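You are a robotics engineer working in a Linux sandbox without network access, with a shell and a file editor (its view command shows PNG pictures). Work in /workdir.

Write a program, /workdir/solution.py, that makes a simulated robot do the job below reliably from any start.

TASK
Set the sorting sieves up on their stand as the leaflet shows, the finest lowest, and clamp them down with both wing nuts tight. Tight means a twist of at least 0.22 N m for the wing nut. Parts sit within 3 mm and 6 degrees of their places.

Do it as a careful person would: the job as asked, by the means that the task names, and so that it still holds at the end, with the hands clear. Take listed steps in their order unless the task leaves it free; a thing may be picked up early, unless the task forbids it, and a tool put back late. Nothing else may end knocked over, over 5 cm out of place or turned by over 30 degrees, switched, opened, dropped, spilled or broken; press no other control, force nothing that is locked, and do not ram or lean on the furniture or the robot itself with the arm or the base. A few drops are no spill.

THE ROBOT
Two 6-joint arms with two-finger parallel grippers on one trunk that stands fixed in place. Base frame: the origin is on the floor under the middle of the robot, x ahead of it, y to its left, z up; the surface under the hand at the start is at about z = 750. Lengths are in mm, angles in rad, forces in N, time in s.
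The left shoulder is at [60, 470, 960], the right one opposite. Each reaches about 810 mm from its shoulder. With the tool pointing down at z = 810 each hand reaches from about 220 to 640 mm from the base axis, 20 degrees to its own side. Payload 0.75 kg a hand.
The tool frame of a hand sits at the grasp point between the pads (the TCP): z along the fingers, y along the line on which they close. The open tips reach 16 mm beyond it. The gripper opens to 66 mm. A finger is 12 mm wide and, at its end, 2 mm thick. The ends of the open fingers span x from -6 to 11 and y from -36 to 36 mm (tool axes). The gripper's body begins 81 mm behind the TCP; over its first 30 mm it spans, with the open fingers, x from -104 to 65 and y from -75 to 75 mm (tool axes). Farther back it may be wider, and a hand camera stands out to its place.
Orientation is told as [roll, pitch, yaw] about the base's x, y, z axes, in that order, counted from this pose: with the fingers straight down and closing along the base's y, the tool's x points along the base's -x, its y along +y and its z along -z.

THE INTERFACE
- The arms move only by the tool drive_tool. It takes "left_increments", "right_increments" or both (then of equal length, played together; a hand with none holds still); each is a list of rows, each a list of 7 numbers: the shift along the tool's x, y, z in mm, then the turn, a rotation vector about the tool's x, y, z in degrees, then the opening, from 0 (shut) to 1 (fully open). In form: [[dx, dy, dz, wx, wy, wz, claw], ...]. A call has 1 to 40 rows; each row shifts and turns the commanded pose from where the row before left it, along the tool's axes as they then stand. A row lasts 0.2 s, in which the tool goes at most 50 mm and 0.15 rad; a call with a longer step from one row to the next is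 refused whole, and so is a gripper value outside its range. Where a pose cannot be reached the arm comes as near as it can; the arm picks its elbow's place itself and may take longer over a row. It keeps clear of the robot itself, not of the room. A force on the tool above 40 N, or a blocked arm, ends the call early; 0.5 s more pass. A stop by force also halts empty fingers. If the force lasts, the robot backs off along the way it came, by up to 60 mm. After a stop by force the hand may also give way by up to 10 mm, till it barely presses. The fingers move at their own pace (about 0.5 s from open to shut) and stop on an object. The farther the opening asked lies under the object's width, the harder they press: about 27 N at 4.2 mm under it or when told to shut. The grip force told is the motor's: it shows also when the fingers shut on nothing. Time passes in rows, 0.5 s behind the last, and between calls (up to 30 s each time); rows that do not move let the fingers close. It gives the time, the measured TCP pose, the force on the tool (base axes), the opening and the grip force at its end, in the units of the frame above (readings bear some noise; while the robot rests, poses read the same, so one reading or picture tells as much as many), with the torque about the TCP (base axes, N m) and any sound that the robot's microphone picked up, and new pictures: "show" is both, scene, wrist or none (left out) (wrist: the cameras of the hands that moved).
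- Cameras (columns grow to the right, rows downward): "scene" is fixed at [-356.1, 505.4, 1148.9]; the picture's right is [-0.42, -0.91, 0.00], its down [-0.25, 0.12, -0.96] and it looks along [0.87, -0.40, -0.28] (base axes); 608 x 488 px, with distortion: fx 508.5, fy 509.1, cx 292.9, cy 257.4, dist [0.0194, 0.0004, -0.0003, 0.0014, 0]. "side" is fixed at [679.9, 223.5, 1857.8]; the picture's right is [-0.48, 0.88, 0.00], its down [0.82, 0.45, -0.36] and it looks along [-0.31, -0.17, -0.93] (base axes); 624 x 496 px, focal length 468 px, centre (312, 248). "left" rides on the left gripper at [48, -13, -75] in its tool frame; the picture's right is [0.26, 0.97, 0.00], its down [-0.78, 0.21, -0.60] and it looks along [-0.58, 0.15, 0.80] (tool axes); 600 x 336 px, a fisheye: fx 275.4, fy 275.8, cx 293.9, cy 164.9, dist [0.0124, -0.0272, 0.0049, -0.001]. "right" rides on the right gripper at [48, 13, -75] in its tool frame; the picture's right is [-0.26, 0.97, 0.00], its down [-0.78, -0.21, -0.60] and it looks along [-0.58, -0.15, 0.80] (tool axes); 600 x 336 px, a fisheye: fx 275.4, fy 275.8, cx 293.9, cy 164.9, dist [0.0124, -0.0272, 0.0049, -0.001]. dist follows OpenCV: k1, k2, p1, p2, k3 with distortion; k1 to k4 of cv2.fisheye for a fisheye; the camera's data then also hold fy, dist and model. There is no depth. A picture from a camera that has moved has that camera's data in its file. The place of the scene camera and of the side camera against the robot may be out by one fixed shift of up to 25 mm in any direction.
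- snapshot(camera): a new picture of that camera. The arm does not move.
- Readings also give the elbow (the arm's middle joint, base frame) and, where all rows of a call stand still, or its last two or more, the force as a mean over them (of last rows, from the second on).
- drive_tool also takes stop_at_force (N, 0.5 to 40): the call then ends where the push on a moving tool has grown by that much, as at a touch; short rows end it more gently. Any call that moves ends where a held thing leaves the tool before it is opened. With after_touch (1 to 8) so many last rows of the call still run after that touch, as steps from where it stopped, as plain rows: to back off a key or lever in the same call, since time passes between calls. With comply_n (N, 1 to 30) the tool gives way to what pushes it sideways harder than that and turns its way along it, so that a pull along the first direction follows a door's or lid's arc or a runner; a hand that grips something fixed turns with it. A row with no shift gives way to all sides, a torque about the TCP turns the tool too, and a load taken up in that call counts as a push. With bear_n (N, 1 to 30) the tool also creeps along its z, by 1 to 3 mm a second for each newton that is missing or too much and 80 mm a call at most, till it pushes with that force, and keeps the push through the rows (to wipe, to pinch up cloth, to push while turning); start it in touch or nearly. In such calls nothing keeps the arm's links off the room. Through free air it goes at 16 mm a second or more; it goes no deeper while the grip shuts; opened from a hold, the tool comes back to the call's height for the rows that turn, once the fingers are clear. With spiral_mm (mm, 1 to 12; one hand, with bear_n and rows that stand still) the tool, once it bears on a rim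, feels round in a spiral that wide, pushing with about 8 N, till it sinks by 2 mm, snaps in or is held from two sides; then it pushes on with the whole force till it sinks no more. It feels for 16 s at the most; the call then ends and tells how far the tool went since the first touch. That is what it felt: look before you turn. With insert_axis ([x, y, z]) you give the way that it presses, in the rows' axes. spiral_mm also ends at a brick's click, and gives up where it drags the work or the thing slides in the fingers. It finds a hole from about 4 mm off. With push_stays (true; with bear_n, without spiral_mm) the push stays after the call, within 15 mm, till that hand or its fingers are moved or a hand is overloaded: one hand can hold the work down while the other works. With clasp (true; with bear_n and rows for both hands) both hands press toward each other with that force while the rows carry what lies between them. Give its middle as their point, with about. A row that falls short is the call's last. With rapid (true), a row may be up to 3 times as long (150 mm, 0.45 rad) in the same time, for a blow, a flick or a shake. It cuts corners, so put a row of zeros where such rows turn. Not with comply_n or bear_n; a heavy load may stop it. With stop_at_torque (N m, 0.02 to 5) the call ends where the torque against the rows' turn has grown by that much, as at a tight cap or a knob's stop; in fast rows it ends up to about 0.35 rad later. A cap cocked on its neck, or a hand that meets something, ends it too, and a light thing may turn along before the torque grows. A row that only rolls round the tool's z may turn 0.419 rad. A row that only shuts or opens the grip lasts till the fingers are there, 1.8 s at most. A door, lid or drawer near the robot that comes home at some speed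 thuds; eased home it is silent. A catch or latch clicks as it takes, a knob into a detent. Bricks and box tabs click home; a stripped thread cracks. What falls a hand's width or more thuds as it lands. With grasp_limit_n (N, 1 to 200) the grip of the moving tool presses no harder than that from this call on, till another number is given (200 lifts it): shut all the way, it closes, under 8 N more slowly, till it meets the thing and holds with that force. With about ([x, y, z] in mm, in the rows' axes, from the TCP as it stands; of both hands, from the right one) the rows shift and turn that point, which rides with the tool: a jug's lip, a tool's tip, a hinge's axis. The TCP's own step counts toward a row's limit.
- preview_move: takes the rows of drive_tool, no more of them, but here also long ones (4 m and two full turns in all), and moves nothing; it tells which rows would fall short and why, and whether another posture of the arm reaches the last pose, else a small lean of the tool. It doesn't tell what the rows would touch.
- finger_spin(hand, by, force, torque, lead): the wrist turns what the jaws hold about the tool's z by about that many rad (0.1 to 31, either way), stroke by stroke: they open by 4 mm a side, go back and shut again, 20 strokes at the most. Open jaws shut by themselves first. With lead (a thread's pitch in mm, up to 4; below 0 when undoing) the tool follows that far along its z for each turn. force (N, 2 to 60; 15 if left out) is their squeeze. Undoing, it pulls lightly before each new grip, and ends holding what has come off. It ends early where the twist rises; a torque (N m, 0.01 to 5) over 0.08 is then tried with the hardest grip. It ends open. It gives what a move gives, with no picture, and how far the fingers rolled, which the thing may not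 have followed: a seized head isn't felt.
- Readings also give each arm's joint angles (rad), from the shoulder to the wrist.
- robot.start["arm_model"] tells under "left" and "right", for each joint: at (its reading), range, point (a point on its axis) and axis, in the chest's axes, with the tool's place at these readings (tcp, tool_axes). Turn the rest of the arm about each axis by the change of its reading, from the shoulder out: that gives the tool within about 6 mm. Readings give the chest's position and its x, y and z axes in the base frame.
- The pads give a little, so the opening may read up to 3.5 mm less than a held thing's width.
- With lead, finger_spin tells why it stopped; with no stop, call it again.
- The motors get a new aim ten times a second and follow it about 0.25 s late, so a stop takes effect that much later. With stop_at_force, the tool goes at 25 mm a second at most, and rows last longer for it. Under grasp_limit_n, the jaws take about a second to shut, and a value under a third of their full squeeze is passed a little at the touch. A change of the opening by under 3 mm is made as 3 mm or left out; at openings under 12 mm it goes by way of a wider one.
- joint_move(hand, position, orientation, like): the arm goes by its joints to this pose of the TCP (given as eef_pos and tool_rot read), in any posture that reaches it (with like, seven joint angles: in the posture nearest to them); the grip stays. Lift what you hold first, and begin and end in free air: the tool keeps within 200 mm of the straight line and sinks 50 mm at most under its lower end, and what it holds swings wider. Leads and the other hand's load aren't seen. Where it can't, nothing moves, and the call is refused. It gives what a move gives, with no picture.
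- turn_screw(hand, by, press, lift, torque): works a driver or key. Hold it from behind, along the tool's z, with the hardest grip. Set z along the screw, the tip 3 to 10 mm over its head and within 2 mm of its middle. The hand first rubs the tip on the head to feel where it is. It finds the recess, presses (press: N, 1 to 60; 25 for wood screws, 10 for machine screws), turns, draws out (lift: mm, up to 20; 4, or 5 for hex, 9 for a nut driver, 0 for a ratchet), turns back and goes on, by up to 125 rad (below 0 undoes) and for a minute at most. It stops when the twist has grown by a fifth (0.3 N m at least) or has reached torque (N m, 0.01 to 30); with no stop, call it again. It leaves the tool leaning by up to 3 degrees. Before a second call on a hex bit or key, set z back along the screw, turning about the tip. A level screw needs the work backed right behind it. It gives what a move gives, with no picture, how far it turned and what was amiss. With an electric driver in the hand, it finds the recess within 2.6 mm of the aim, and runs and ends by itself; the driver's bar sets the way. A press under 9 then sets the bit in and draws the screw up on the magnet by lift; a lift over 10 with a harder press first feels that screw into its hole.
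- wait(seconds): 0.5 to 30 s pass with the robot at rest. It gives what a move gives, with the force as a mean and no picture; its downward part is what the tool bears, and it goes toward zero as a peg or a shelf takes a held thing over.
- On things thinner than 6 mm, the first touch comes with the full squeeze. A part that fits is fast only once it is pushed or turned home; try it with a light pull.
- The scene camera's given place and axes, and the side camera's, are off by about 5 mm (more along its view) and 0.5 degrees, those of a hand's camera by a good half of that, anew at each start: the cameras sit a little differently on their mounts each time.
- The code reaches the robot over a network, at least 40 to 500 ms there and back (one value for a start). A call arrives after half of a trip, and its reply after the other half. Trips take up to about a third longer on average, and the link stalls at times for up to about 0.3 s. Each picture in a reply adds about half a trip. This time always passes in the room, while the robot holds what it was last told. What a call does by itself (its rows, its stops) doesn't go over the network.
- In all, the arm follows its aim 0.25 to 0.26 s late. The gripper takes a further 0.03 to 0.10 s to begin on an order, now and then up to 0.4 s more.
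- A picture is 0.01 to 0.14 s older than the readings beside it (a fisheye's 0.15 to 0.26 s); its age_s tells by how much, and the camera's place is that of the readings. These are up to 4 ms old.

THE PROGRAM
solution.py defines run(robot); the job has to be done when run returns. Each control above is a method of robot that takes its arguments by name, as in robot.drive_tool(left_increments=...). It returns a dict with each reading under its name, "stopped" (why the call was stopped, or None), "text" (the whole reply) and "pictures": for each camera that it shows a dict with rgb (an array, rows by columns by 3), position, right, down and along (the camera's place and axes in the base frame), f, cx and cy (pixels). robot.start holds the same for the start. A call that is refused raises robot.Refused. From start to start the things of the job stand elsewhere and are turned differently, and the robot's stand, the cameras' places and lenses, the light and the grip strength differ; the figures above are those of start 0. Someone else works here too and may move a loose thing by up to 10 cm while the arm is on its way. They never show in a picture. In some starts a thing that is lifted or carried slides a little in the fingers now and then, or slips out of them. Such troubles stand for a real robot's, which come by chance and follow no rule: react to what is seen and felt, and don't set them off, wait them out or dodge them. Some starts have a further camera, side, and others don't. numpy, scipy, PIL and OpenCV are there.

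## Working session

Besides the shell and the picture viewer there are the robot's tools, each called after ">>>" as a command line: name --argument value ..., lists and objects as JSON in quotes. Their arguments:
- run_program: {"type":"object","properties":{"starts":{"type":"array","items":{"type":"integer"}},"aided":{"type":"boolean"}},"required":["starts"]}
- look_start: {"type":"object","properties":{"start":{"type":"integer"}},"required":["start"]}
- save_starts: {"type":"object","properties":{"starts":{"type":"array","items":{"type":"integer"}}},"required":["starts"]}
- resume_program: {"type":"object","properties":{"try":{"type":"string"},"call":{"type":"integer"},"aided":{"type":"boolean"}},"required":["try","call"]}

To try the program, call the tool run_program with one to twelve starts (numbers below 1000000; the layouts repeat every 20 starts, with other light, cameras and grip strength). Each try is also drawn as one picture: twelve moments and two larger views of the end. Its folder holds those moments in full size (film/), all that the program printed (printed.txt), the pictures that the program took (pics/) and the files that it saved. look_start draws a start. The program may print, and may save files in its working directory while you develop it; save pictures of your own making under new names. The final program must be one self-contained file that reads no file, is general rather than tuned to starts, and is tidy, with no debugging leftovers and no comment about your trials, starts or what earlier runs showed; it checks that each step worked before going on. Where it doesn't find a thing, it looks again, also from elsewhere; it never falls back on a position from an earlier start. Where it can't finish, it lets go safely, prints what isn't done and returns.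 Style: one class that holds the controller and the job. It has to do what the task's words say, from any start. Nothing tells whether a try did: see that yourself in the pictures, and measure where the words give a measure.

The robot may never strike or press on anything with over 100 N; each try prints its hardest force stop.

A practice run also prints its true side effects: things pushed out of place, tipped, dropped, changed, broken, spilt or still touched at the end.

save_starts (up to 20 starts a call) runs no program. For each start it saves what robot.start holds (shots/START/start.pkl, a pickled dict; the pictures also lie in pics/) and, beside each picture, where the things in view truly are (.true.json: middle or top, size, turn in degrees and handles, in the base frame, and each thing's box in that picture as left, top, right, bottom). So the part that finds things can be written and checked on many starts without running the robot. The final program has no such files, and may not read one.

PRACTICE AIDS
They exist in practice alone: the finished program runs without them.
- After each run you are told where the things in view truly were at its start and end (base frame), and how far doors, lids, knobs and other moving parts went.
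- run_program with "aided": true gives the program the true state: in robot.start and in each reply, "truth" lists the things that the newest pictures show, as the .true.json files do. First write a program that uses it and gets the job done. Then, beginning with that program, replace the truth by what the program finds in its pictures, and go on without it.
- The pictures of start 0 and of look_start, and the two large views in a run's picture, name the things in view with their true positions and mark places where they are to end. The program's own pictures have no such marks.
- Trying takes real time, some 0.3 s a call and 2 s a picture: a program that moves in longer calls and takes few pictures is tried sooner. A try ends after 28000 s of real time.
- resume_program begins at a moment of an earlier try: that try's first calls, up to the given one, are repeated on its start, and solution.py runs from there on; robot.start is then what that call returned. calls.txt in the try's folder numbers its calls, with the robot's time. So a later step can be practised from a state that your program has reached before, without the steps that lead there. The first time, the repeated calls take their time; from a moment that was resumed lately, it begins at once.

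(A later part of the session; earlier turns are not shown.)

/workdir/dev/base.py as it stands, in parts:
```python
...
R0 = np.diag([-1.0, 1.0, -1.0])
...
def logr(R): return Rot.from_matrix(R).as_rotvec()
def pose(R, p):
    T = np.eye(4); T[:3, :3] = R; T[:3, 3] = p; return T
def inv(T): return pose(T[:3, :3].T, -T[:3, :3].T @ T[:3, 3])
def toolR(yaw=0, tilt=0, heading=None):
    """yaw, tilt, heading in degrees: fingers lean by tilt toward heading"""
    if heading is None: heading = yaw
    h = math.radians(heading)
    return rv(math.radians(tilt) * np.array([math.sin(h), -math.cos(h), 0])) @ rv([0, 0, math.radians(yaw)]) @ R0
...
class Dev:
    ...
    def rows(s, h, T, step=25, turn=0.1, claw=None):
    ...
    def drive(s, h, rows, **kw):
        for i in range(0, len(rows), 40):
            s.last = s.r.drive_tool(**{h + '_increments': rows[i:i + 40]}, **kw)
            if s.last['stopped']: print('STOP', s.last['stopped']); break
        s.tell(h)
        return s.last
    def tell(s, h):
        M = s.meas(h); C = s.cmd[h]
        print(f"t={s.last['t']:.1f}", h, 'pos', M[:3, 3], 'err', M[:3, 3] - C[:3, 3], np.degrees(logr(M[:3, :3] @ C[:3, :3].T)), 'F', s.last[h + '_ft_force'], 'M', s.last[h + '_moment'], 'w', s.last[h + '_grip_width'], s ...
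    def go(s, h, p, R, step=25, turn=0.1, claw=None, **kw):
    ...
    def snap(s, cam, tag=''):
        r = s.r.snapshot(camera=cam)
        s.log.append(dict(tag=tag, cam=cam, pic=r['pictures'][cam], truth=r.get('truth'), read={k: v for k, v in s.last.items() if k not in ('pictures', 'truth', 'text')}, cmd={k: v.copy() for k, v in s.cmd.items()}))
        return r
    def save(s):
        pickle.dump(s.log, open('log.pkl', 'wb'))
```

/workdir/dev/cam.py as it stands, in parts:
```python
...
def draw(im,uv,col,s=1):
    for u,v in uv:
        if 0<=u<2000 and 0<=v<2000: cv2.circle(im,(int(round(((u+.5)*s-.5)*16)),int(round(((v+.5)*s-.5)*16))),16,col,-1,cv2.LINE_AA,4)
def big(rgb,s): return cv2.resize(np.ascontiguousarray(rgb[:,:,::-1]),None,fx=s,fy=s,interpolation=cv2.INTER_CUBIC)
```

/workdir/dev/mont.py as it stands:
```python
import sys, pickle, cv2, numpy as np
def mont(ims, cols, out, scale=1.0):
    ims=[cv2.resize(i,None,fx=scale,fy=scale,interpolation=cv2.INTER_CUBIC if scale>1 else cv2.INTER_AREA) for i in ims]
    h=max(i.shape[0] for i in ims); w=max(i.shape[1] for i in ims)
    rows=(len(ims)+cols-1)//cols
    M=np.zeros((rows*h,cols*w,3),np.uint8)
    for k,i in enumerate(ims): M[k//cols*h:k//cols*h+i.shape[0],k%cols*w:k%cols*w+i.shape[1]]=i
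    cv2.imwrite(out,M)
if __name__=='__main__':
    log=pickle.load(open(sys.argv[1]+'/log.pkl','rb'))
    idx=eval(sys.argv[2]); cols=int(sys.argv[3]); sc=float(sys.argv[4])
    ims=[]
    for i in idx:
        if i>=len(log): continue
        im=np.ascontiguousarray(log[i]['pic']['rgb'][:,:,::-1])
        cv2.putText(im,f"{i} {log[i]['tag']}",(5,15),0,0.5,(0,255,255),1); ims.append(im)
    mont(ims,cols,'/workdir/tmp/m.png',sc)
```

View /workdir/tmp/m.png

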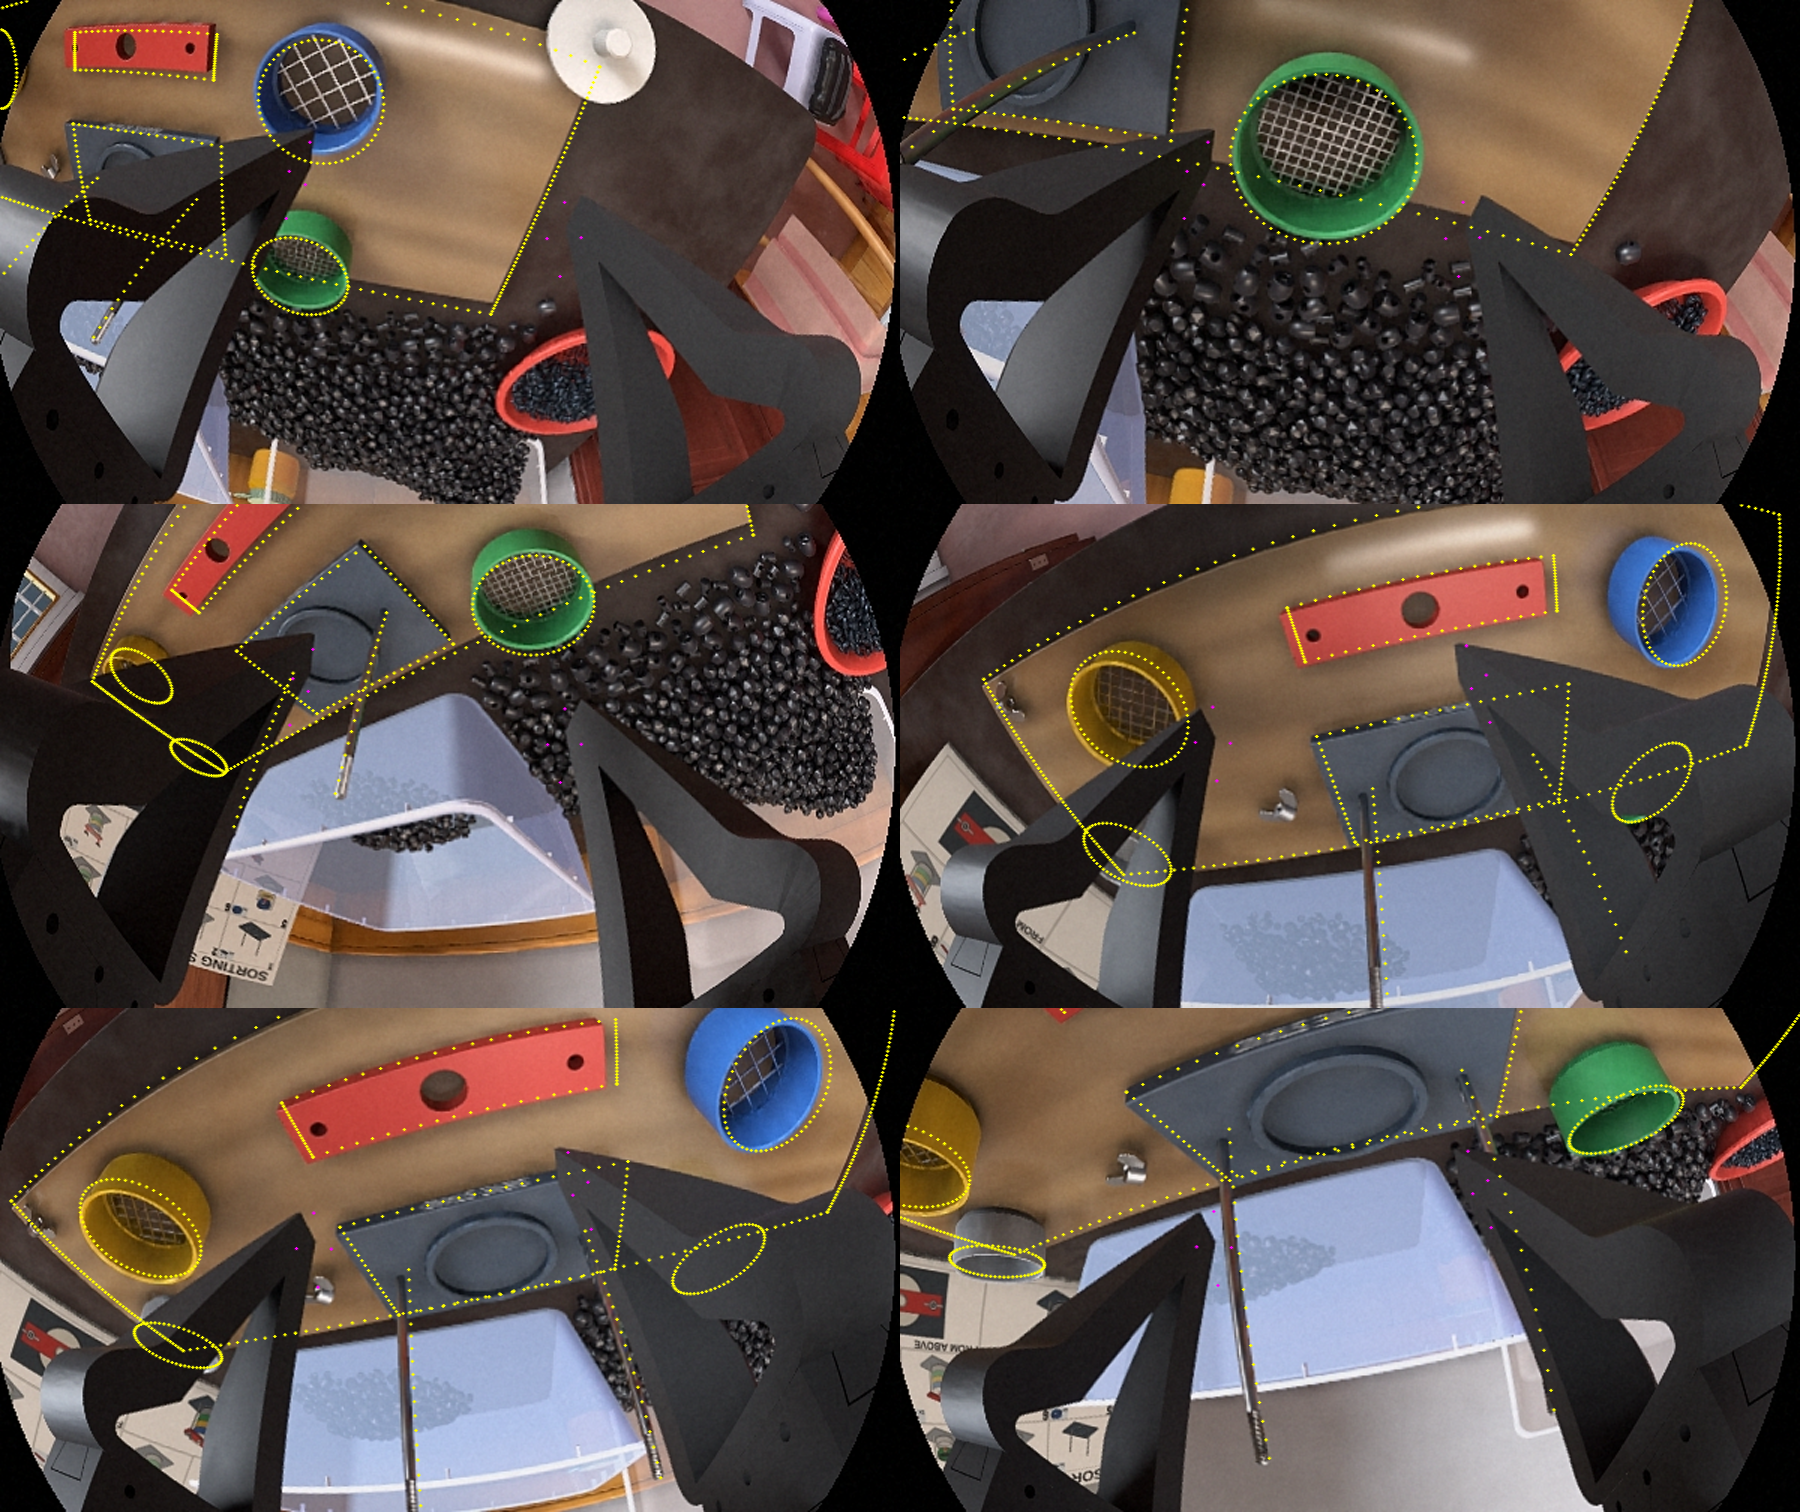

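```bash
cd /workdir; python3 -c "
import cv2, numpy as np,sys
sys.path.insert(0,'dev')
from mont import mont
mont([cv2.imread(f'shots/{i}/pics/000_{h}.png') for i in range(20) for h in ('left','right')],5,'tmp/m.png',0.62)
"
```

```text
(no output)
```

View /workdir/tmp/m.png

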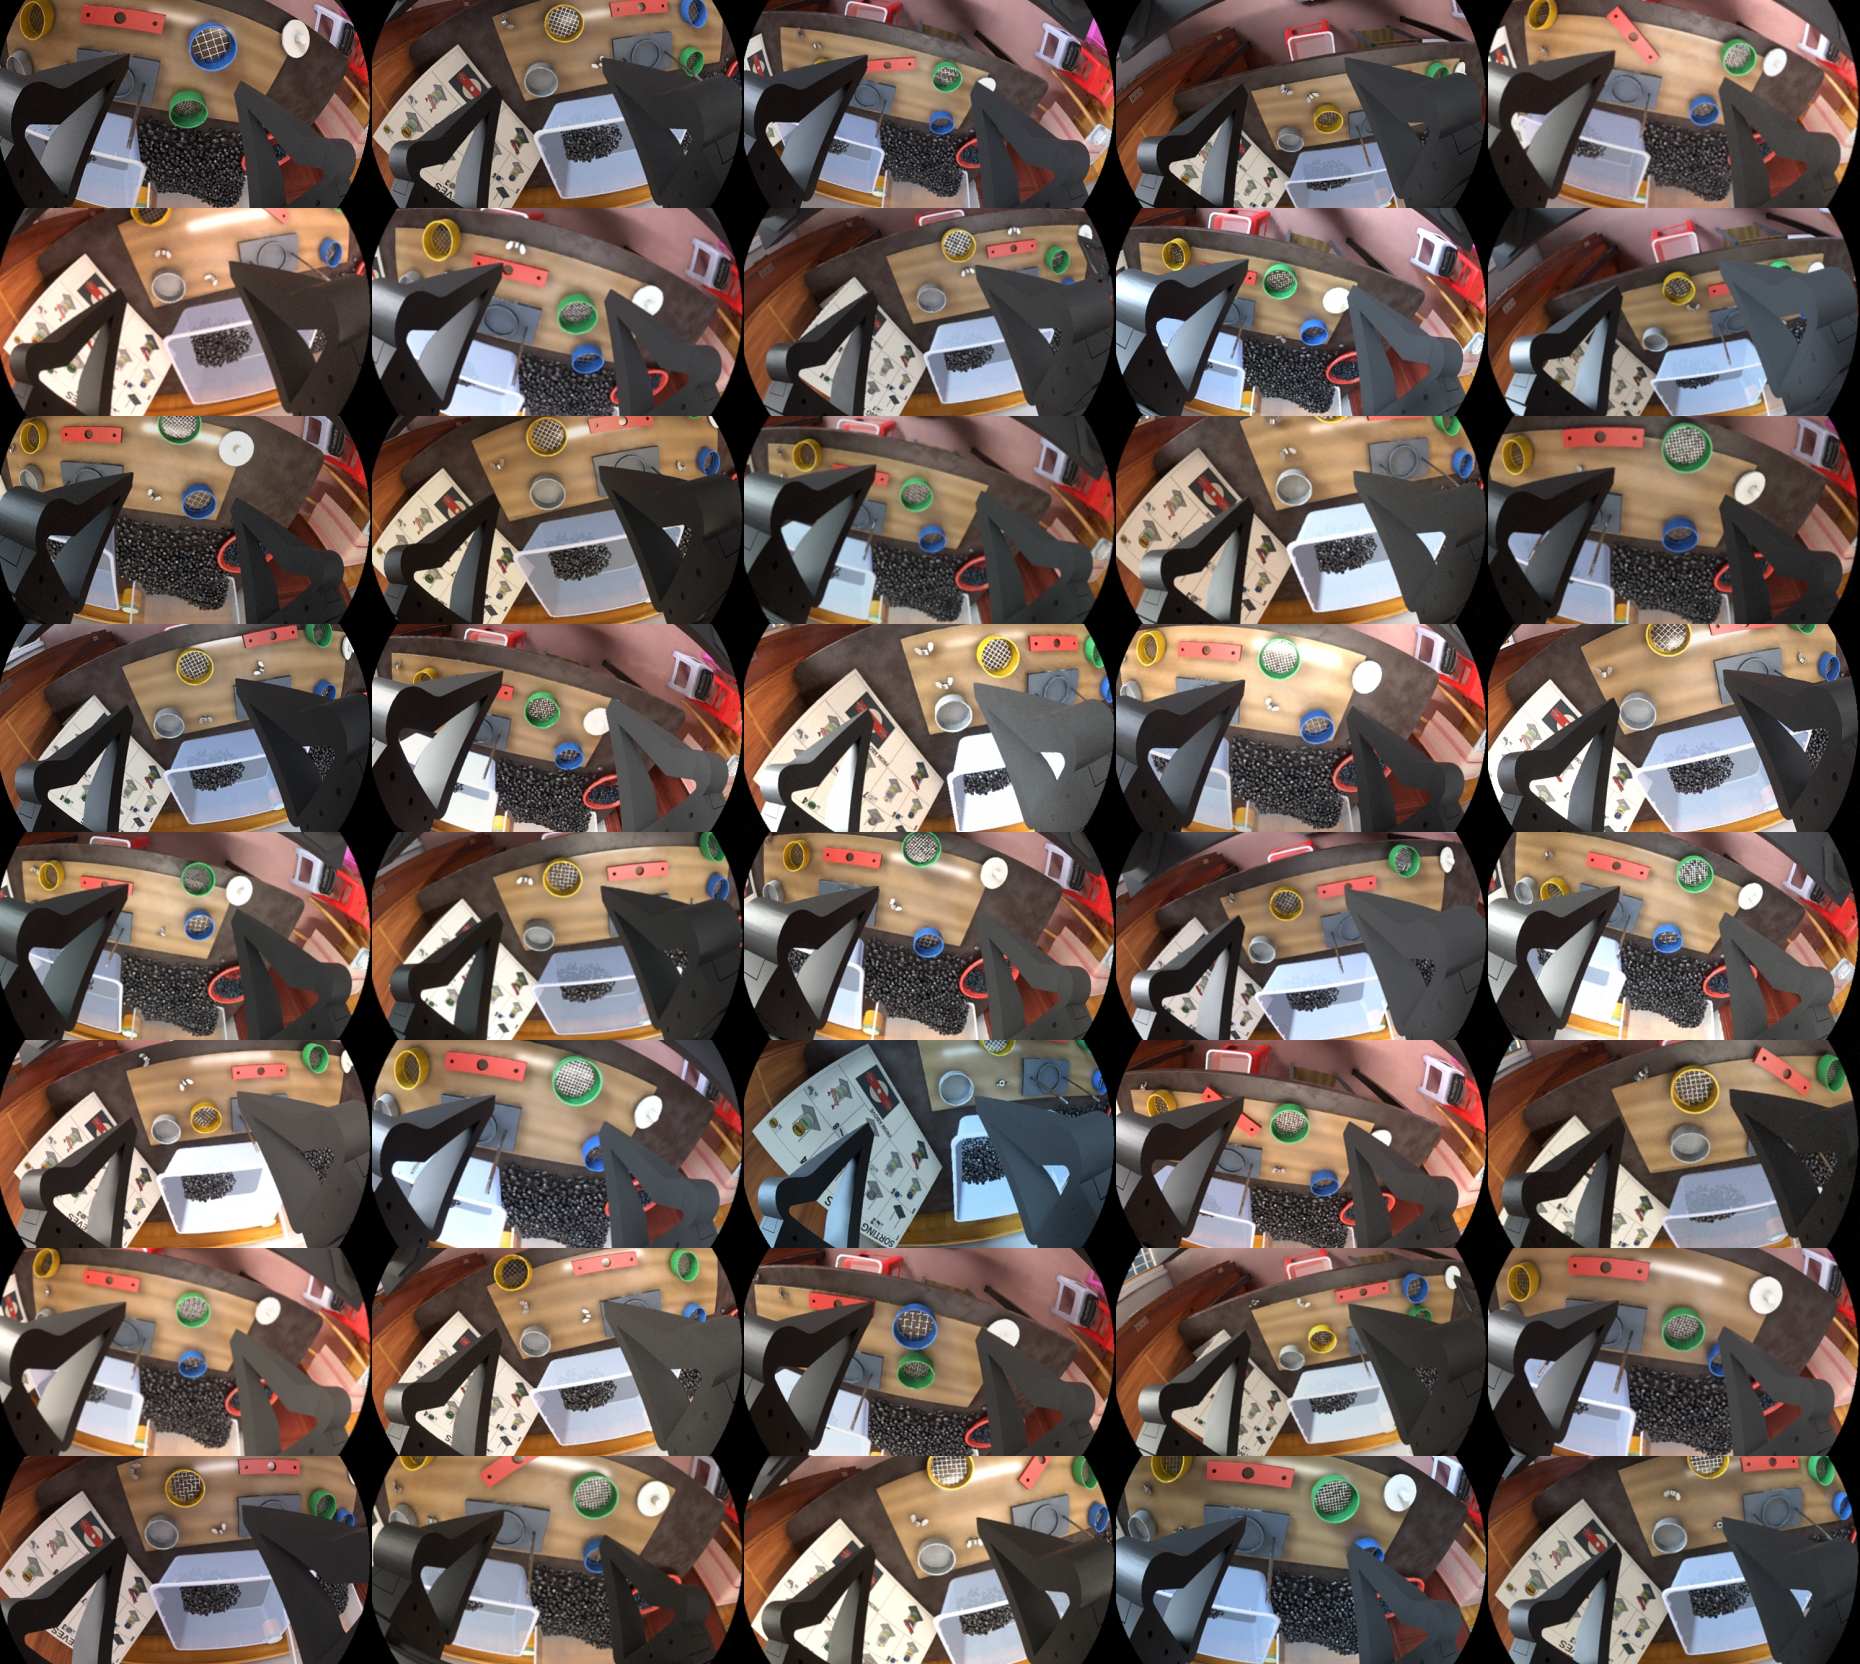

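```bash
cd /workdir; cat >> dev/base.py <<'E'
def Rx(a): c,s=math.cos(a),math.sin(a); return np.array([[1,0,0],[0,c,-s],[0,s,c]])
def Ry(a): c,s=math.cos(a),math.sin(a); return np.array([[c,0,s],[0,1,0],[-s,0,c]])
def Rz(a): c,s=math.cos(a),math.sin(a); return np.array([[c,-s,0],[s,c,0],[0,0,1]])
class Arm:
    """canonical joints: waist, shoulder, elbow, forearm roll, wrist pitch, roll"""
    L1=305.85; A1=0.1960; L2=300.0; L3=199.75
    def __init__(s,h):
        s.h=h; s.sg=np.array([-1,1,1,-1,1,-1.]) if h=='left' else np.ones(6); s.sh=np.array([60,470 if h=='left' else -470,960.])
    def q(s,read): return np.array(read[s.h+'_joint angles'])[[0,1,3,4,5,6]]*s.sg
    def chain(s,q):
        A=Rz(q[0]); e=s.sh+A@Ry(q[1]+s.A1)@[0,0,s.L1]; B=A@Ry(q[1]+q[2]-math.pi/2); w=e+B[:,0]*s.L2
        C=B@Rx(q[3]); D=C@Ry(q[4]); R=D@Rx(q[5])@Ry(math.pi/2)
        return pose(R,w+R[:,2]*s.L3), np.array([s.sh,s.sh,e,w,w,w]), np.array([A[:,2],A[:,1],A[:,1],B[:,0],C[:,1],D[:,0]])
    def fk(s,q): return s.chain(q)[0]
    def ik(s,T):
        d=T[:3,3]-T[:3,2]*s.L3-s.sh; D=np.linalg.norm(d)
        if D>s.L1+s.L2-1: return None
        q0=math.atan2(d[1],d[0]); bend=math.acos((D*D-s.L1**2-s.L2**2)/(2*s.L1*s.L2))
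        up=math.atan2(math.hypot(d[0],d[1]),d[2])-math.atan2(s.L2*math.sin(bend),s.L1+s.L2*math.cos(bend))
        q1=up-s.A1; q2=bend+s.A1
        M=(Rz(q0)@Ry(q1+q2-math.pi/2)).T@T[:3,:3]@Ry(-math.pi/2)
        return np.array([q0,q1,q2,math.atan2(M[1,0],-M[2,0]),math.acos(np.clip(M[0,0],-1,1)),math.atan2(M[0,1],M[0,2])])
ARM={h:Arm(h) for h in ('left','right')}
def jrows(d,h,qs,claw=None,step=35,turn=0.13):
    a=ARM[h]; rows=[]
    for q1 in qs:
        q0=a.ik(d.cmd[h]); Ts=[a.fk(q0+(q1-q0)*t) for t in np.linspace(0,1,11)]
        n=int(math.ceil(10*max(max(np.linalg.norm(A[:3,3]-B[:3,3])/step,np.linalg.norm(logr(A[:3,:3].T@B[:3,:3]))/turn) for A,B in zip(Ts,Ts[1:]))+1e-9))
        for t in np.arange(1,n+1)/n: rows+=d.rows(h,a.fk(q0+(q1-q0)*t),49,0.149,claw)
    return rows
def still(d,h,n): return [[0,0,0,0,0,0,d.claw[h]]]*n
E
python3 - <<'E'
import sys; sys.path.insert(0,'/workdir/dev')
from base import *
log=pickle.load(open('/workdir/runs/002_start0/log.pkl','rb'))
for l in log[::3]:
    h=l['cam']; r=l['read']; T=pose(Rot.from_euler('xyz', r[h + '_tool_rot']).as_matrix() @ R0, r[h + '_eef_pos'])
    a=ARM[h]; F=a.fk(a.q(r)); print(h,F[:3,3]-T[:3,3],logr(F[:3,:3]@T[:3,:3].T)*1000,(a.ik(T)-a.q(r))*1000)
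for i in range(4):
  s=pickle.load(open(f'/workdir/shots/{i}/start.pkl','rb'))
  for h in ARM:
    m=s['arm_model'][h]; a=ARM[h]; q=np.array(m['at'])[[0,1,3,4,5,6]]*a.sg
    F=a.fk(q); p=s['pictures'][h]; print(h,F[:3,3]-m['tcp']-[0,0,960], (q-a.q(s))*1000, (inv(F)@[*p['position'],1])[:3], logr(F[:3,:3].T@np.array([p['right'],p['down'],p['along']]).T)*1000)
E
cat > dev/e2.py <<'E'
def run(robot):
    d = Dev(robot)
    tr = {t['name']: t for t in robot.start['truth']}
    S = np.array(tr['sieve stand']['centre'])
    rng = np.random.default_rng(int(S[0]+S[1]+1000))
    d.log.append(dict(tag='start', cam='left', pic=robot.start['pictures']['left'], truth=robot.start['truth'], read={k: v for k, v in d.last.items() if k not in ('pictures', 'truth', 'text')}, cmd=dict(d.cmd)))
    try:
        park = {h: ARM[h].ik(pose(toolR(0, 0), [300, sg * 350, 1030])) for h, sg in (('left', 1), ('right', -1))}
        for h in ARM: d.drive(h, jrows(d, h, [park[h]]))
        for h, sg in (('left', 1), ('right', -1)):
            a = ARM[h]; n = 0
            while n < 24:
                aim = np.array([S[0] + rng.uniform(-90, 0), S[1] + sg * rng.uniform(-20, 200), 760])
                head = math.degrees(math.atan2(aim[1] - a.sh[1], aim[0] - a.sh[0]))
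                R = toolR(head + rng.uniform(-100, 100), rng.uniform(0, 40), head + rng.uniform(-60, 60))
                view = R @ np.array([-0.3, 0.08 * sg, 0.95])
                p = aim - view * rng.uniform(200, 330) - R @ [48, -13 * sg, -75]
                q = a.ik(pose(R, p))
                if q is None or q[2] < 0.5 or q[4] < 0.35 or abs(q[5]) > 2.9 or p[2] < 850 or p[2] < 960 and (p[0] > S[0] - 125 or abs(p[1]-S[1]) > 230): continue
                via = []
                for T in (d.cmd[h], pose(R, p)):
                    T = T.copy(); T[2, 3] = max(T[2, 3], 990); via.append(a.ik(T))
                if via[1] is None: continue
                d.drive(h, jrows(d, h, via + [q], claw=[1, 1, 1, .75, .5, .25, 0.05, 0][n % 8]) + still(d, h, 2))
                d.snap(h, 'cal'); n += 1
            d.drive(h, jrows(d, h, [via[1], park[h]], claw=1))
        h = 'right'; a = ARM[h]
        q = a.ik(pose(toolR(45, 20), [450, -100, 990]))
        d.drive(h, jrows(d, h, [q]))
        steps = []
        for dq in [0, 0, 0, 0, 30, 30, 30, 32, 34, 36, 34, 32, 30, 26, 22, 18, 14, 10, 6, 2, -2, -6, -10, -10, -10, -10, 0, 0, 0]:
            d.drive(h, jrows(d, h, [q + dq / 1000]))
            print('STEP', d.last['t'], dq, (a.q(d.last) - q) * 1000)
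        for k in range(4):
            d.drive(h, jrows(d, h, [q + rng.uniform(-.1, .1, 6) * [1, .3, .3, 1, 1, 1]]))
            d.drive(h, jrows(d, h, [q] + [q + (-1) ** i * 0.02 * (1 - i / 10) for i in range(11)]))
            print('DITHER', (a.q(d.last) - q) * 1000, d.last['right_ft_force'])
    finally:
        d.save()
E
cat dev/base.py dev/e2.py > solution.py; echo '
_run=run
def run(robot):
    try: _run(robot)
    finally: print(" "*3000)
' >> solution.py
```

```text
left [ 0.11 -0.24  0.06] [0.1  0.92 0.66] [-0.04 -1.13  1.77  0.6  -1.37  0.42]
left [-0.24 -0.67  0.28] [-1.74  0.7  -0.98] [ 0.59 -0.28  1.47  1.84 -0.67 -0.76]
left [ 0.02  0.12 -0.44] [0.58 0.88 0.99] [-0.34 -0.79 -0.54  0.09  0.29  0.63]
right [-0.06 -0.03  0.03] [-1.24  0.43  1.66] [-0.54 -0.24  0.57  1.3  -1.34  0.14]
right [-0.23 -0.14 -0.55] [-0.64  2.46  1.48] [ 0.45 -1.91  0.18 -0.9  -0.73  2.52]
right [ 0.14 -0.05  0.27] [ 1.75  1.23 -0.44] [ 1.09  0.67 -0.22 -2.08  0.3   1.23]
right [ 0.27 -0.03 -0.14] [-0.25  0.84  1.67] [ 1.17 -0.84  0.63 -1.29  0.26  3.39]
left [-0.07  0.01 -0.03] [-0.06 -1.02 -0.62 -0.7   0.37  0.13] [ 48.62 -11.41 -74.74] [-543.65 -418.01 1264.14]
right [-0.04 -0.02 -0.05] [-1.09  0.36 -0.74  0.7  -0.39 -0.06] [ 48.28  13.05 -74.53] [-447.91 -582.61 1760.78]
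left [-0.1  -0.05 -0.02] [ 0.37  0.32  0.61  0.78 -0.1   0.26] [ 49.88 -11.99 -74.72] [-542.01 -419.91 1263.9 ]
right [-0.08  0.   -0.05] [-0.3  -0.01 -0.3  -0.87  1.37 -0.01] [ 48.58  12.79 -74.54] [-446.14 -584.34 1760.22]
left [-0.01 -0.01 -0.06] [ 1.    0.48  0.7   0.6  -1.2  -0.58] [ 49.64 -13.57 -74.83] [-545.33 -419.63 1262.91]
right [-0.09  0.03  0.03] [-0.22  0.25 -0.48  0.87 -0.66 -0.24] [ 48.59  12.51 -74.71] [-449.42 -583.8  1759.65]
left [-0.03  0.04  0.01] [-0.45 -0.24 -0.58  0.17 -0.55 -0.39] [ 47.73 -14.6  -74.72] [-544.86 -417.35 1262.25]
right [-0.1   0.08  0.01] [ 0.85 -0.8  -0.02  1.13  1.1  -0.51] [ 48.19  12.48 -74.66] [-448.58 -581.44 1758.65]
```

>>> run_program --starts '[8,19,13]' --aided true

```text
start 8: the program ran to its end; ended at 296 s after 138 calls; force stops 0; side effects: none; picture: runs/003_start8/film.png
truly, at the start (base frame, mm): catch pan middle [580.0, -275.0, 776.0], turned -90.0 degrees; fine sieve middle [475.0, 125.0, 776.0], turned -65.0 degrees; medium sieve middle [475.0, -170.0, 776.0], turned -40.0 degrees; coarse sieve middle [590.0, 228.0, 776.0], turned 5.0 degrees; sieve lid middle [474.0, 267.0, 774.0], turned 85.0 degrees; clamp yoke middle [460.0, -20.0, 764.0], turned -90.0 degrees; wing nut middle [515.0, -280.0, 766.0], turned -81.0 degrees; wing nut middle [440.0, -300.0, 766.0], turned -81.0 degrees; sieve leaflet middle [665.0, -490.0, 883.0], turned -165.0 degrees; sieve board middle [525.0, -20.0, 754.0], turned -90.0 degrees; sieve stand middle [575.0, -20.0, 838.0], turned -90.0 degrees
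truly, at the end (base frame, mm): catch pan middle [580.0, -275.0, 776.0], turned -90.0 degrees; fine sieve middle [475.0, 125.0, 776.0], turned -65.0 degrees; medium sieve middle [475.0, -170.0, 776.0], turned -40.0 degrees; coarse sieve middle [590.0, 228.0, 776.0], turned 5.0 degrees; sieve lid middle [474.0, 267.0, 774.0], turned 85.0 degrees; clamp yoke middle [460.0, -20.0, 764.0], turned -90.0 degrees; wing nut middle [515.0, -280.0, 766.0], turned -81.0 degrees; wing nut middle [440.0, -300.0, 766.0], turned -81.0 degrees; sieve board middle [525.0, -20.0, 754.0], turned -90.0 degrees; sieve stand middle [575.0, -20.0, 838.0], turned -90.0 degrees; cord lock plunger middle [685.0, 46.0, 754.0], turned -74.0 degrees; cord lock plunger middle [677.0, 62.0, 754.0], turned -98.0 degrees; cord lock barrel middle [695.0, 61.0, 758.0], turned 119.0 degrees; cord lock plunger middle [685.0, 75.0, 754.0], turned -100.0 degrees; cord lock barrel middle [708.0, 45.0, 758.0], turned 121.0 degrees; cord lock plunger middle [686.0, 96.0, 754.0], turned 163.0 degrees

start 19: the program ran to its end; ended at 246 s after 138 calls; force stops 0; side effects: none; picture: runs/003_start19/film.png
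truly, at the start (base frame, mm): catch pan middle [480.0, -275.0, 776.0], turned -90.0 degrees; fine sieve middle [375.0, 125.0, 776.0], turned -65.0 degrees; medium sieve middle [335.0, -161.0, 776.0], turned 87.0 degrees; coarse sieve middle [480.0, 235.0, 776.0], turned -15.0 degrees; sieve lid middle [329.0, 253.0, 774.0], turned 100.0 degrees; clamp yoke middle [360.0, -20.0, 764.0], turned -90.0 degrees; wing nut middle [485.0, -160.0, 768.0], turned -90.0 degrees; wing nut middle [393.0, -245.0, 766.0], turned 58.0 degrees; sieve board middle [425.0, -20.0, 754.0], turned -90.0 degrees; sieve stand middle [475.0, -20.0, 838.0], turned -90.0 degrees; cord lock barrel middle [595.0, 61.0, 758.0], turned 119.0 degrees; cord lock plunger middle [583.0, 120.0, 754.0], turned 10.0 degrees; cord lock barrel middle [602.0, 87.0, 758.0], turned -33.0 degrees; cord lock plunger middle [584.0, 142.0, 754.0], turned -132.0 degrees; cord lock barrel middle [608.0, 45.0, 758.0], turned 121.0 degrees; cord lock barrel middle [616.0, 69.0, 758.0], turned 16.0 degrees
truly, at the end (base frame, mm): catch pan middle [480.0, -275.0, 776.0], turned -90.0 degrees; fine sieve middle [375.0, 125.0, 776.0], turned -65.0 degrees; medium sieve middle [335.0, -161.0, 776.0], turned 87.0 degrees; coarse sieve middle [480.0, 235.0, 776.0], turned -15.0 degrees; sieve lid middle [329.0, 253.0, 774.0], turned 100.0 degrees; clamp yoke middle [360.0, -20.0, 764.0], turned -90.0 degrees; wing nut middle [485.0, -160.0, 768.0], turned -90.0 degrees; wing nut middle [393.0, -245.0, 766.0], turned 58.0 degrees; sieve stand middle [475.0, -20.0, 838.0], turned -90.0 degrees; sieve board middle [425.0, -20.0, 754.0], turned -90.0 degrees; cord lock plunger middle [585.0, 46.0, 754.0], turned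 -74.0 degrees; cord lock barrel middle [608.0, 45.0, 758.0], turned 121.0 degrees; cord lock barrel middle [595.0, 61.0, 758.0], turned 119.0 degrees; frosted stock box middle [716.0, -128.0, 820.0], turned -93.0 degrees; cord lock barrel middle [616.0, 69.0, 758.0], turned 16.0 degrees; cord lock barrel middle [631.0, 54.0, 758.0], turned 121.0 degrees

start 13: the program ran to its end; ended at 231 s after 138 calls; force stops 0; side effects: none; picture: runs/003_start13/film.png
truly, at the start (base frame, mm): catch pan middle [430.0, -375.0, 776.0], turned -90.0 degrees; fine sieve middle [300.0, 34.0, 776.0], turned 176.0 degrees; medium sieve middle [325.0, -270.0, 776.0], turned -40.0 degrees; coarse sieve middle [430.0, 135.0, 776.0], turned -15.0 degrees; sieve lid middle [315.0, 205.0, 773.0], turned -175.0 degrees; clamp yoke middle [310.0, -120.0, 764.0], turned -90.0 degrees; wing nut middle [435.0, -260.0, 768.0], turned -90.0 degrees; wing nut middle [280.0, -399.0, 766.0], turned 74.0 degrees; sieve board middle [375.0, -120.0, 754.0], turned -90.0 degrees; sieve stand middle [425.0, -120.0, 838.0], turned -90.0 degrees; cord lock plunger middle [527.0, -38.0, 754.0], turned -98.0 degrees; cord lock plunger middle [535.0, -25.0, 754.0], turned -100.0 degrees; cord lock plunger middle [533.0, 21.0, 754.0], turned 10.0 degrees; cord lock plunger middle [536.0, -4.0, 754.0], turned 163.0 degrees; cord lock plunger middle [535.0, -54.0, 754.0], turned -74.0 degrees; cord lock plunger middle [534.0, 42.0, 754.0], turned -132.0 degrees
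truly, at the end (base frame, mm): catch pan middle [430.0, -375.0, 776.0], turned -90.0 degrees; fine sieve middle [300.0, 34.0, 776.0], turned 176.0 degrees; medium sieve middle [325.0, -270.0, 776.0], turned -40.0 degrees; coarse sieve middle [430.0, 135.0, 776.0], turned -15.0 degrees; sieve lid middle [315.0, 205.0, 773.0], turned -175.0 degrees; clamp yoke middle [310.0, -120.0, 764.0], turned -90.0 degrees; wing nut middle [435.0, -260.0, 768.0], turned -90.0 degrees; wing nut middle [280.0, -399.0, 766.0], turned 74.0 degrees; sieve stand middle [425.0, -120.0, 838.0], turned -90.0 degrees; sieve board middle [375.0, -120.0, 754.0], turned -90.0 degrees; cord lock plunger middle [535.0, -54.0, 754.0], turned -74.0 degrees; cord lock plunger middle [527.0, -38.0, 754.0], turned -98.0 degrees; cord lock barrel middle [545.0, -39.0, 758.0], turned 119.0 degrees; cord lock barrel middle [558.0, -55.0, 758.0], turned 121.0 degrees; cord lock plunger middle [535.0, -25.0, 754.0], turned -100.0 degrees; cord lock barrel middle [552.0, -13.0, 758.0], turned -33.0 degrees
```

```bash
cd /workdir; grep -E "STEP|DITHER|STOP" runs/003_start8/printed.txt; grep -E "STEP|DITHER|STOP" runs/003_start13/printed.txt | sed -n '1p;5p;10p;23p;29,40p';  grep -E "STEP|DITHER|STOP" runs/003_start19/printed.txt | sed -n '1p;5p;10p;23p;29,40p'; python3 dev/mont.py runs/003_start8 "[1,4,5,6,7,8,25,29,30,31,32,40]" 3 1.1
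```

```text
STEP 248.7 0 [ 5.74  1.07  2.2  -9.55  9.03 12.53]
STEP 249.6 0 [ 5.74  1.07  2.2  -9.55  9.03 12.53]
STEP 250.6 0 [ 5.74  1.07  1.2  -9.55  9.03 12.53]
STEP 251.5 0 [ 5.74  1.07  1.2  -9.55  9.03 12.53]
STEP 252.8 30 [33.74 23.07 30.2  14.45 23.03 36.53]
STEP 253.8 30 [33.74 27.07 30.2  16.45 24.03 36.53]
STEP 254.8 30 [33.74 27.07 30.2  16.45 24.03 36.53]
STEP 255.7 32 [33.74 29.07 30.2  16.45 28.03 36.53]
STEP 256.7 34 [33.74 34.07 30.2  19.45 37.03 36.53]
STEP 257.6 36 [35.74 34.07 30.2  19.45 37.03 36.53]
STEP 258.6 34 [35.74 34.07 32.2  19.45 37.03 36.53]
STEP 259.6 32 [35.74 34.07 32.2  23.45 28.03 36.53]
STEP 260.5 30 [35.74 34.07 32.2  23.45 33.03 35.53]
STEP 261.4 26 [31.74 34.07 32.2  19.45 21.03 33.53]
STEP 262.4 22 [26.74 34.07 30.2  18.45 18.03 30.53]
STEP 263.3 18 [22.74 34.07 18.2  12.45 23.03 24.53]
STEP 264.3 14 [21.74 34.07 18.2   4.45 16.03 24.53]
STEP 265.3 10 [14.74 32.07 16.2   4.45 14.03 17.53]
STEP 266.2 6 [12.74 29.07 16.2   0.45  5.03 14.53]
STEP 267.1 2 [ 8.74 25.07  8.2  -9.55  5.03 12.53]
STEP 268.1 -2 [  7.74  20.07   6.2  -11.55   0.03   9.53]
STEP 269.0 -6 [  1.74  16.07   2.2  -13.55  -2.97   5.53]
STEP 270.0 -10 [ -1.26  15.07  -0.8  -14.55  -6.97   2.53]
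STEP 271.0 -10 [ -3.26  13.07  -0.8  -14.55  -6.97   2.53]
STEP 272.0 -10 [ -3.26  13.07  -2.8  -14.55  -6.97   0.53]
STEP 273.0 -10 [ -3.26  13.07  -2.8  -14.55  -6.97   0.53]
STEP 273.9 0 [ -1.26  13.07  -2.8  -11.55   2.03   0.53]
STEP 274.9 0 [ -1.26  13.07  -2.8  -11.55   2.03   0.53]
STEP 275.9 0 [ -1.26  13.07  -2.8  -11.55   2.03   0.53]
DITHER [ 1.74  6.07  1.2  -2.55  0.03  0.53] [1.1, 1.8, 0.5]
DITHER [  1.74  11.07  -0.8  -11.55   2.03   3.53] [2.7, 2.6, -0.6]
DITHER [ 1.74 11.07  6.2  -8.55 -4.97  5.53] [1.4, 2.9, 0.0]
DITHER [-1.26 11.07 -2.8  -6.55  4.03  2.53] [2.8, 3.4, 0.7]
STEP 189.9 0 [ -3.26  11.07  -5.8  -11.55  12.03   9.53]
STEP 193.1 30 [26.74 39.07  6.2  16.45 40.03 30.53]
STEP 197.0 36 [29.74 43.07 23.2  25.45 40.03 31.53]
STEP 207.4 -10 [ -3.26  23.07 -12.8  -18.55   2.03   2.53]
STEP 212.2 0 [ -3.26  22.07 -14.8  -13.55   5.03   0.53]
DITHER [ -1.26  18.07  -9.8  -11.55   7.03   2.53] [1.1, 0.8, 0.1]
DITHER [  0.74  18.07 -11.8  -14.55   4.03   3.53] [4.3, 3.7, 1.8]
DITHER [  0.74  22.07 -14.8  -13.55  14.03   2.53] [3.8, 2.0, 0.0]
DITHER [  3.74  22.07 -12.8   -9.55   7.03   3.53] [2.6, 1.6, -1.0]
STEP 205.3 0 [-3.26 -4.93  6.2  -4.55  9.03  5.53]
STEP 208.7 30 [22.74 29.07 13.2  25.45 35.03 17.53]
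STEP 212.6 36 [31.74 34.07 25.2  28.45 40.03 33.53]
STEP 222.8 -10 [-5.26 11.07 -9.8  -9.55 -1.97 -1.47]
STEP 227.5 0 [-3.26  8.07 -9.8  -8.55  5.03  0.53]
DITHER [ 0.74  8.07 -2.8  -2.55  2.03  2.53] [2.9, 3.2, 0.3]
DITHER [ 0.74  8.07 -5.8  -4.55 11.03  2.53] [-0.3, -0.5, 0.1]
DITHER [-1.26  8.07 -4.8  -2.55  5.03  2.53] [-0.7, -0.1, -0.3]
DITHER [ 0.74 11.07 -5.8  -2.55  4.03  2.53] [4.5, 4.3, 0.8]
```

View /workdir/tmp/m.png

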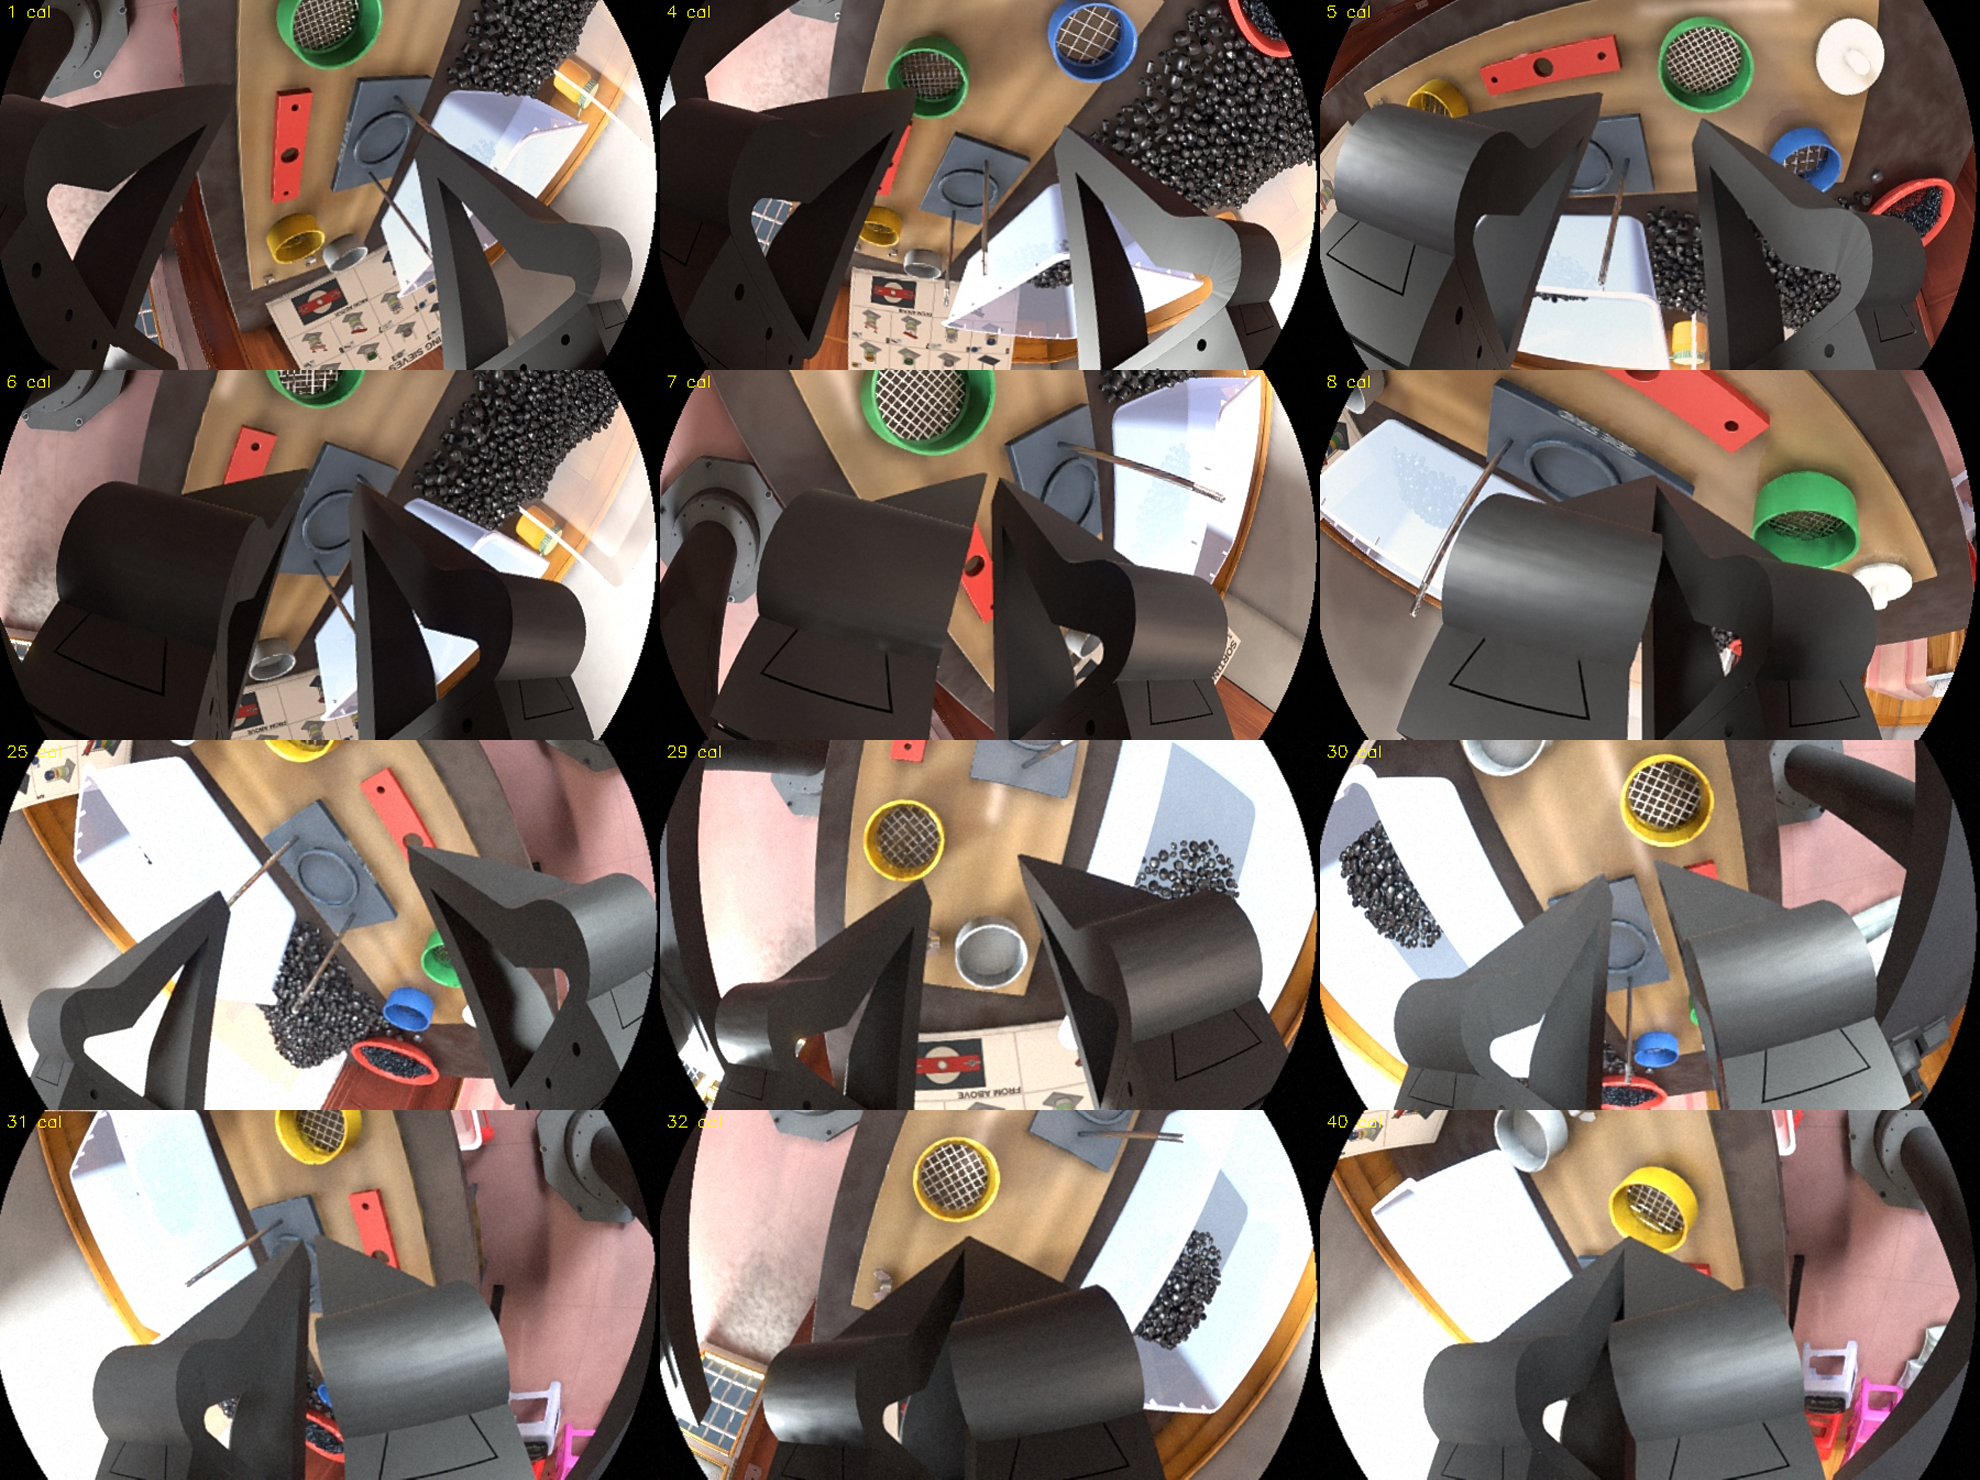

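```bash
cd /workdir
cat > tmp/o2.py <<'E'
import sys; sys.path.insert(0,'/workdir/dev')
from cam import *
log=pickle.load(open('runs/003_start8/log.pkl','rb'))
ims=[]
for h,off in (('left',1),('right',25)):
  for ks in ([0,1,2,8,9,10,16,17,18],[4,12,20],[6,14,22]):
    A=np.array([log[off+k]['pic']['rgb'] for k in ks]).astype(np.float32)
    print(h,[log[off+k]['read'][h+'_grip_width'] for k in ks])
    m=(255*(A.mean(0)/255)**0.7).astype(np.uint8); im=big(m,1.6)
    for u in range(0,600,50): cv2.line(im,(int(u*1.6),0),(int(u*1.6),6),(0,255,255)); cv2.putText(im,str(u),(int(u*1.6)-10,18),0,.4,(0,255,255))
    for v in range(50,336,50): cv2.putText(im,str(v),(0,int(v*1.6)+4),0,.4,(0,255,255))
    draw(im,[(u,v) for u in range(50,600,50) for v in range(50,336,50)],(0,255,255),1.6)
    ims.append(im)
mont([ims[i] for i in (0,3,1,4,2,5)],2,'tmp/m.png')
print([log[1+k]['read']['left_grip_width'] for k in range(8)])
E
python3 tmp/o2.py
```

```text
left [66.0, 66.0, 66.0, 66.0, 66.0, 66.0, 66.0, 66.0, 66.0]
left [32.9, 32.9, 32.9]
left [4.0, 4.0, 4.0]
right [66.0, 66.0, 66.0, 65.4, 65.4, 65.4, 66.0, 66.0, 66.0]
right [32.9, 32.5, 32.9]
right [4.0, 3.1, 4.0]
[66.0, 66.0, 66.0, 49.9, 32.9, 16.1, 4.0, 0.0]
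```

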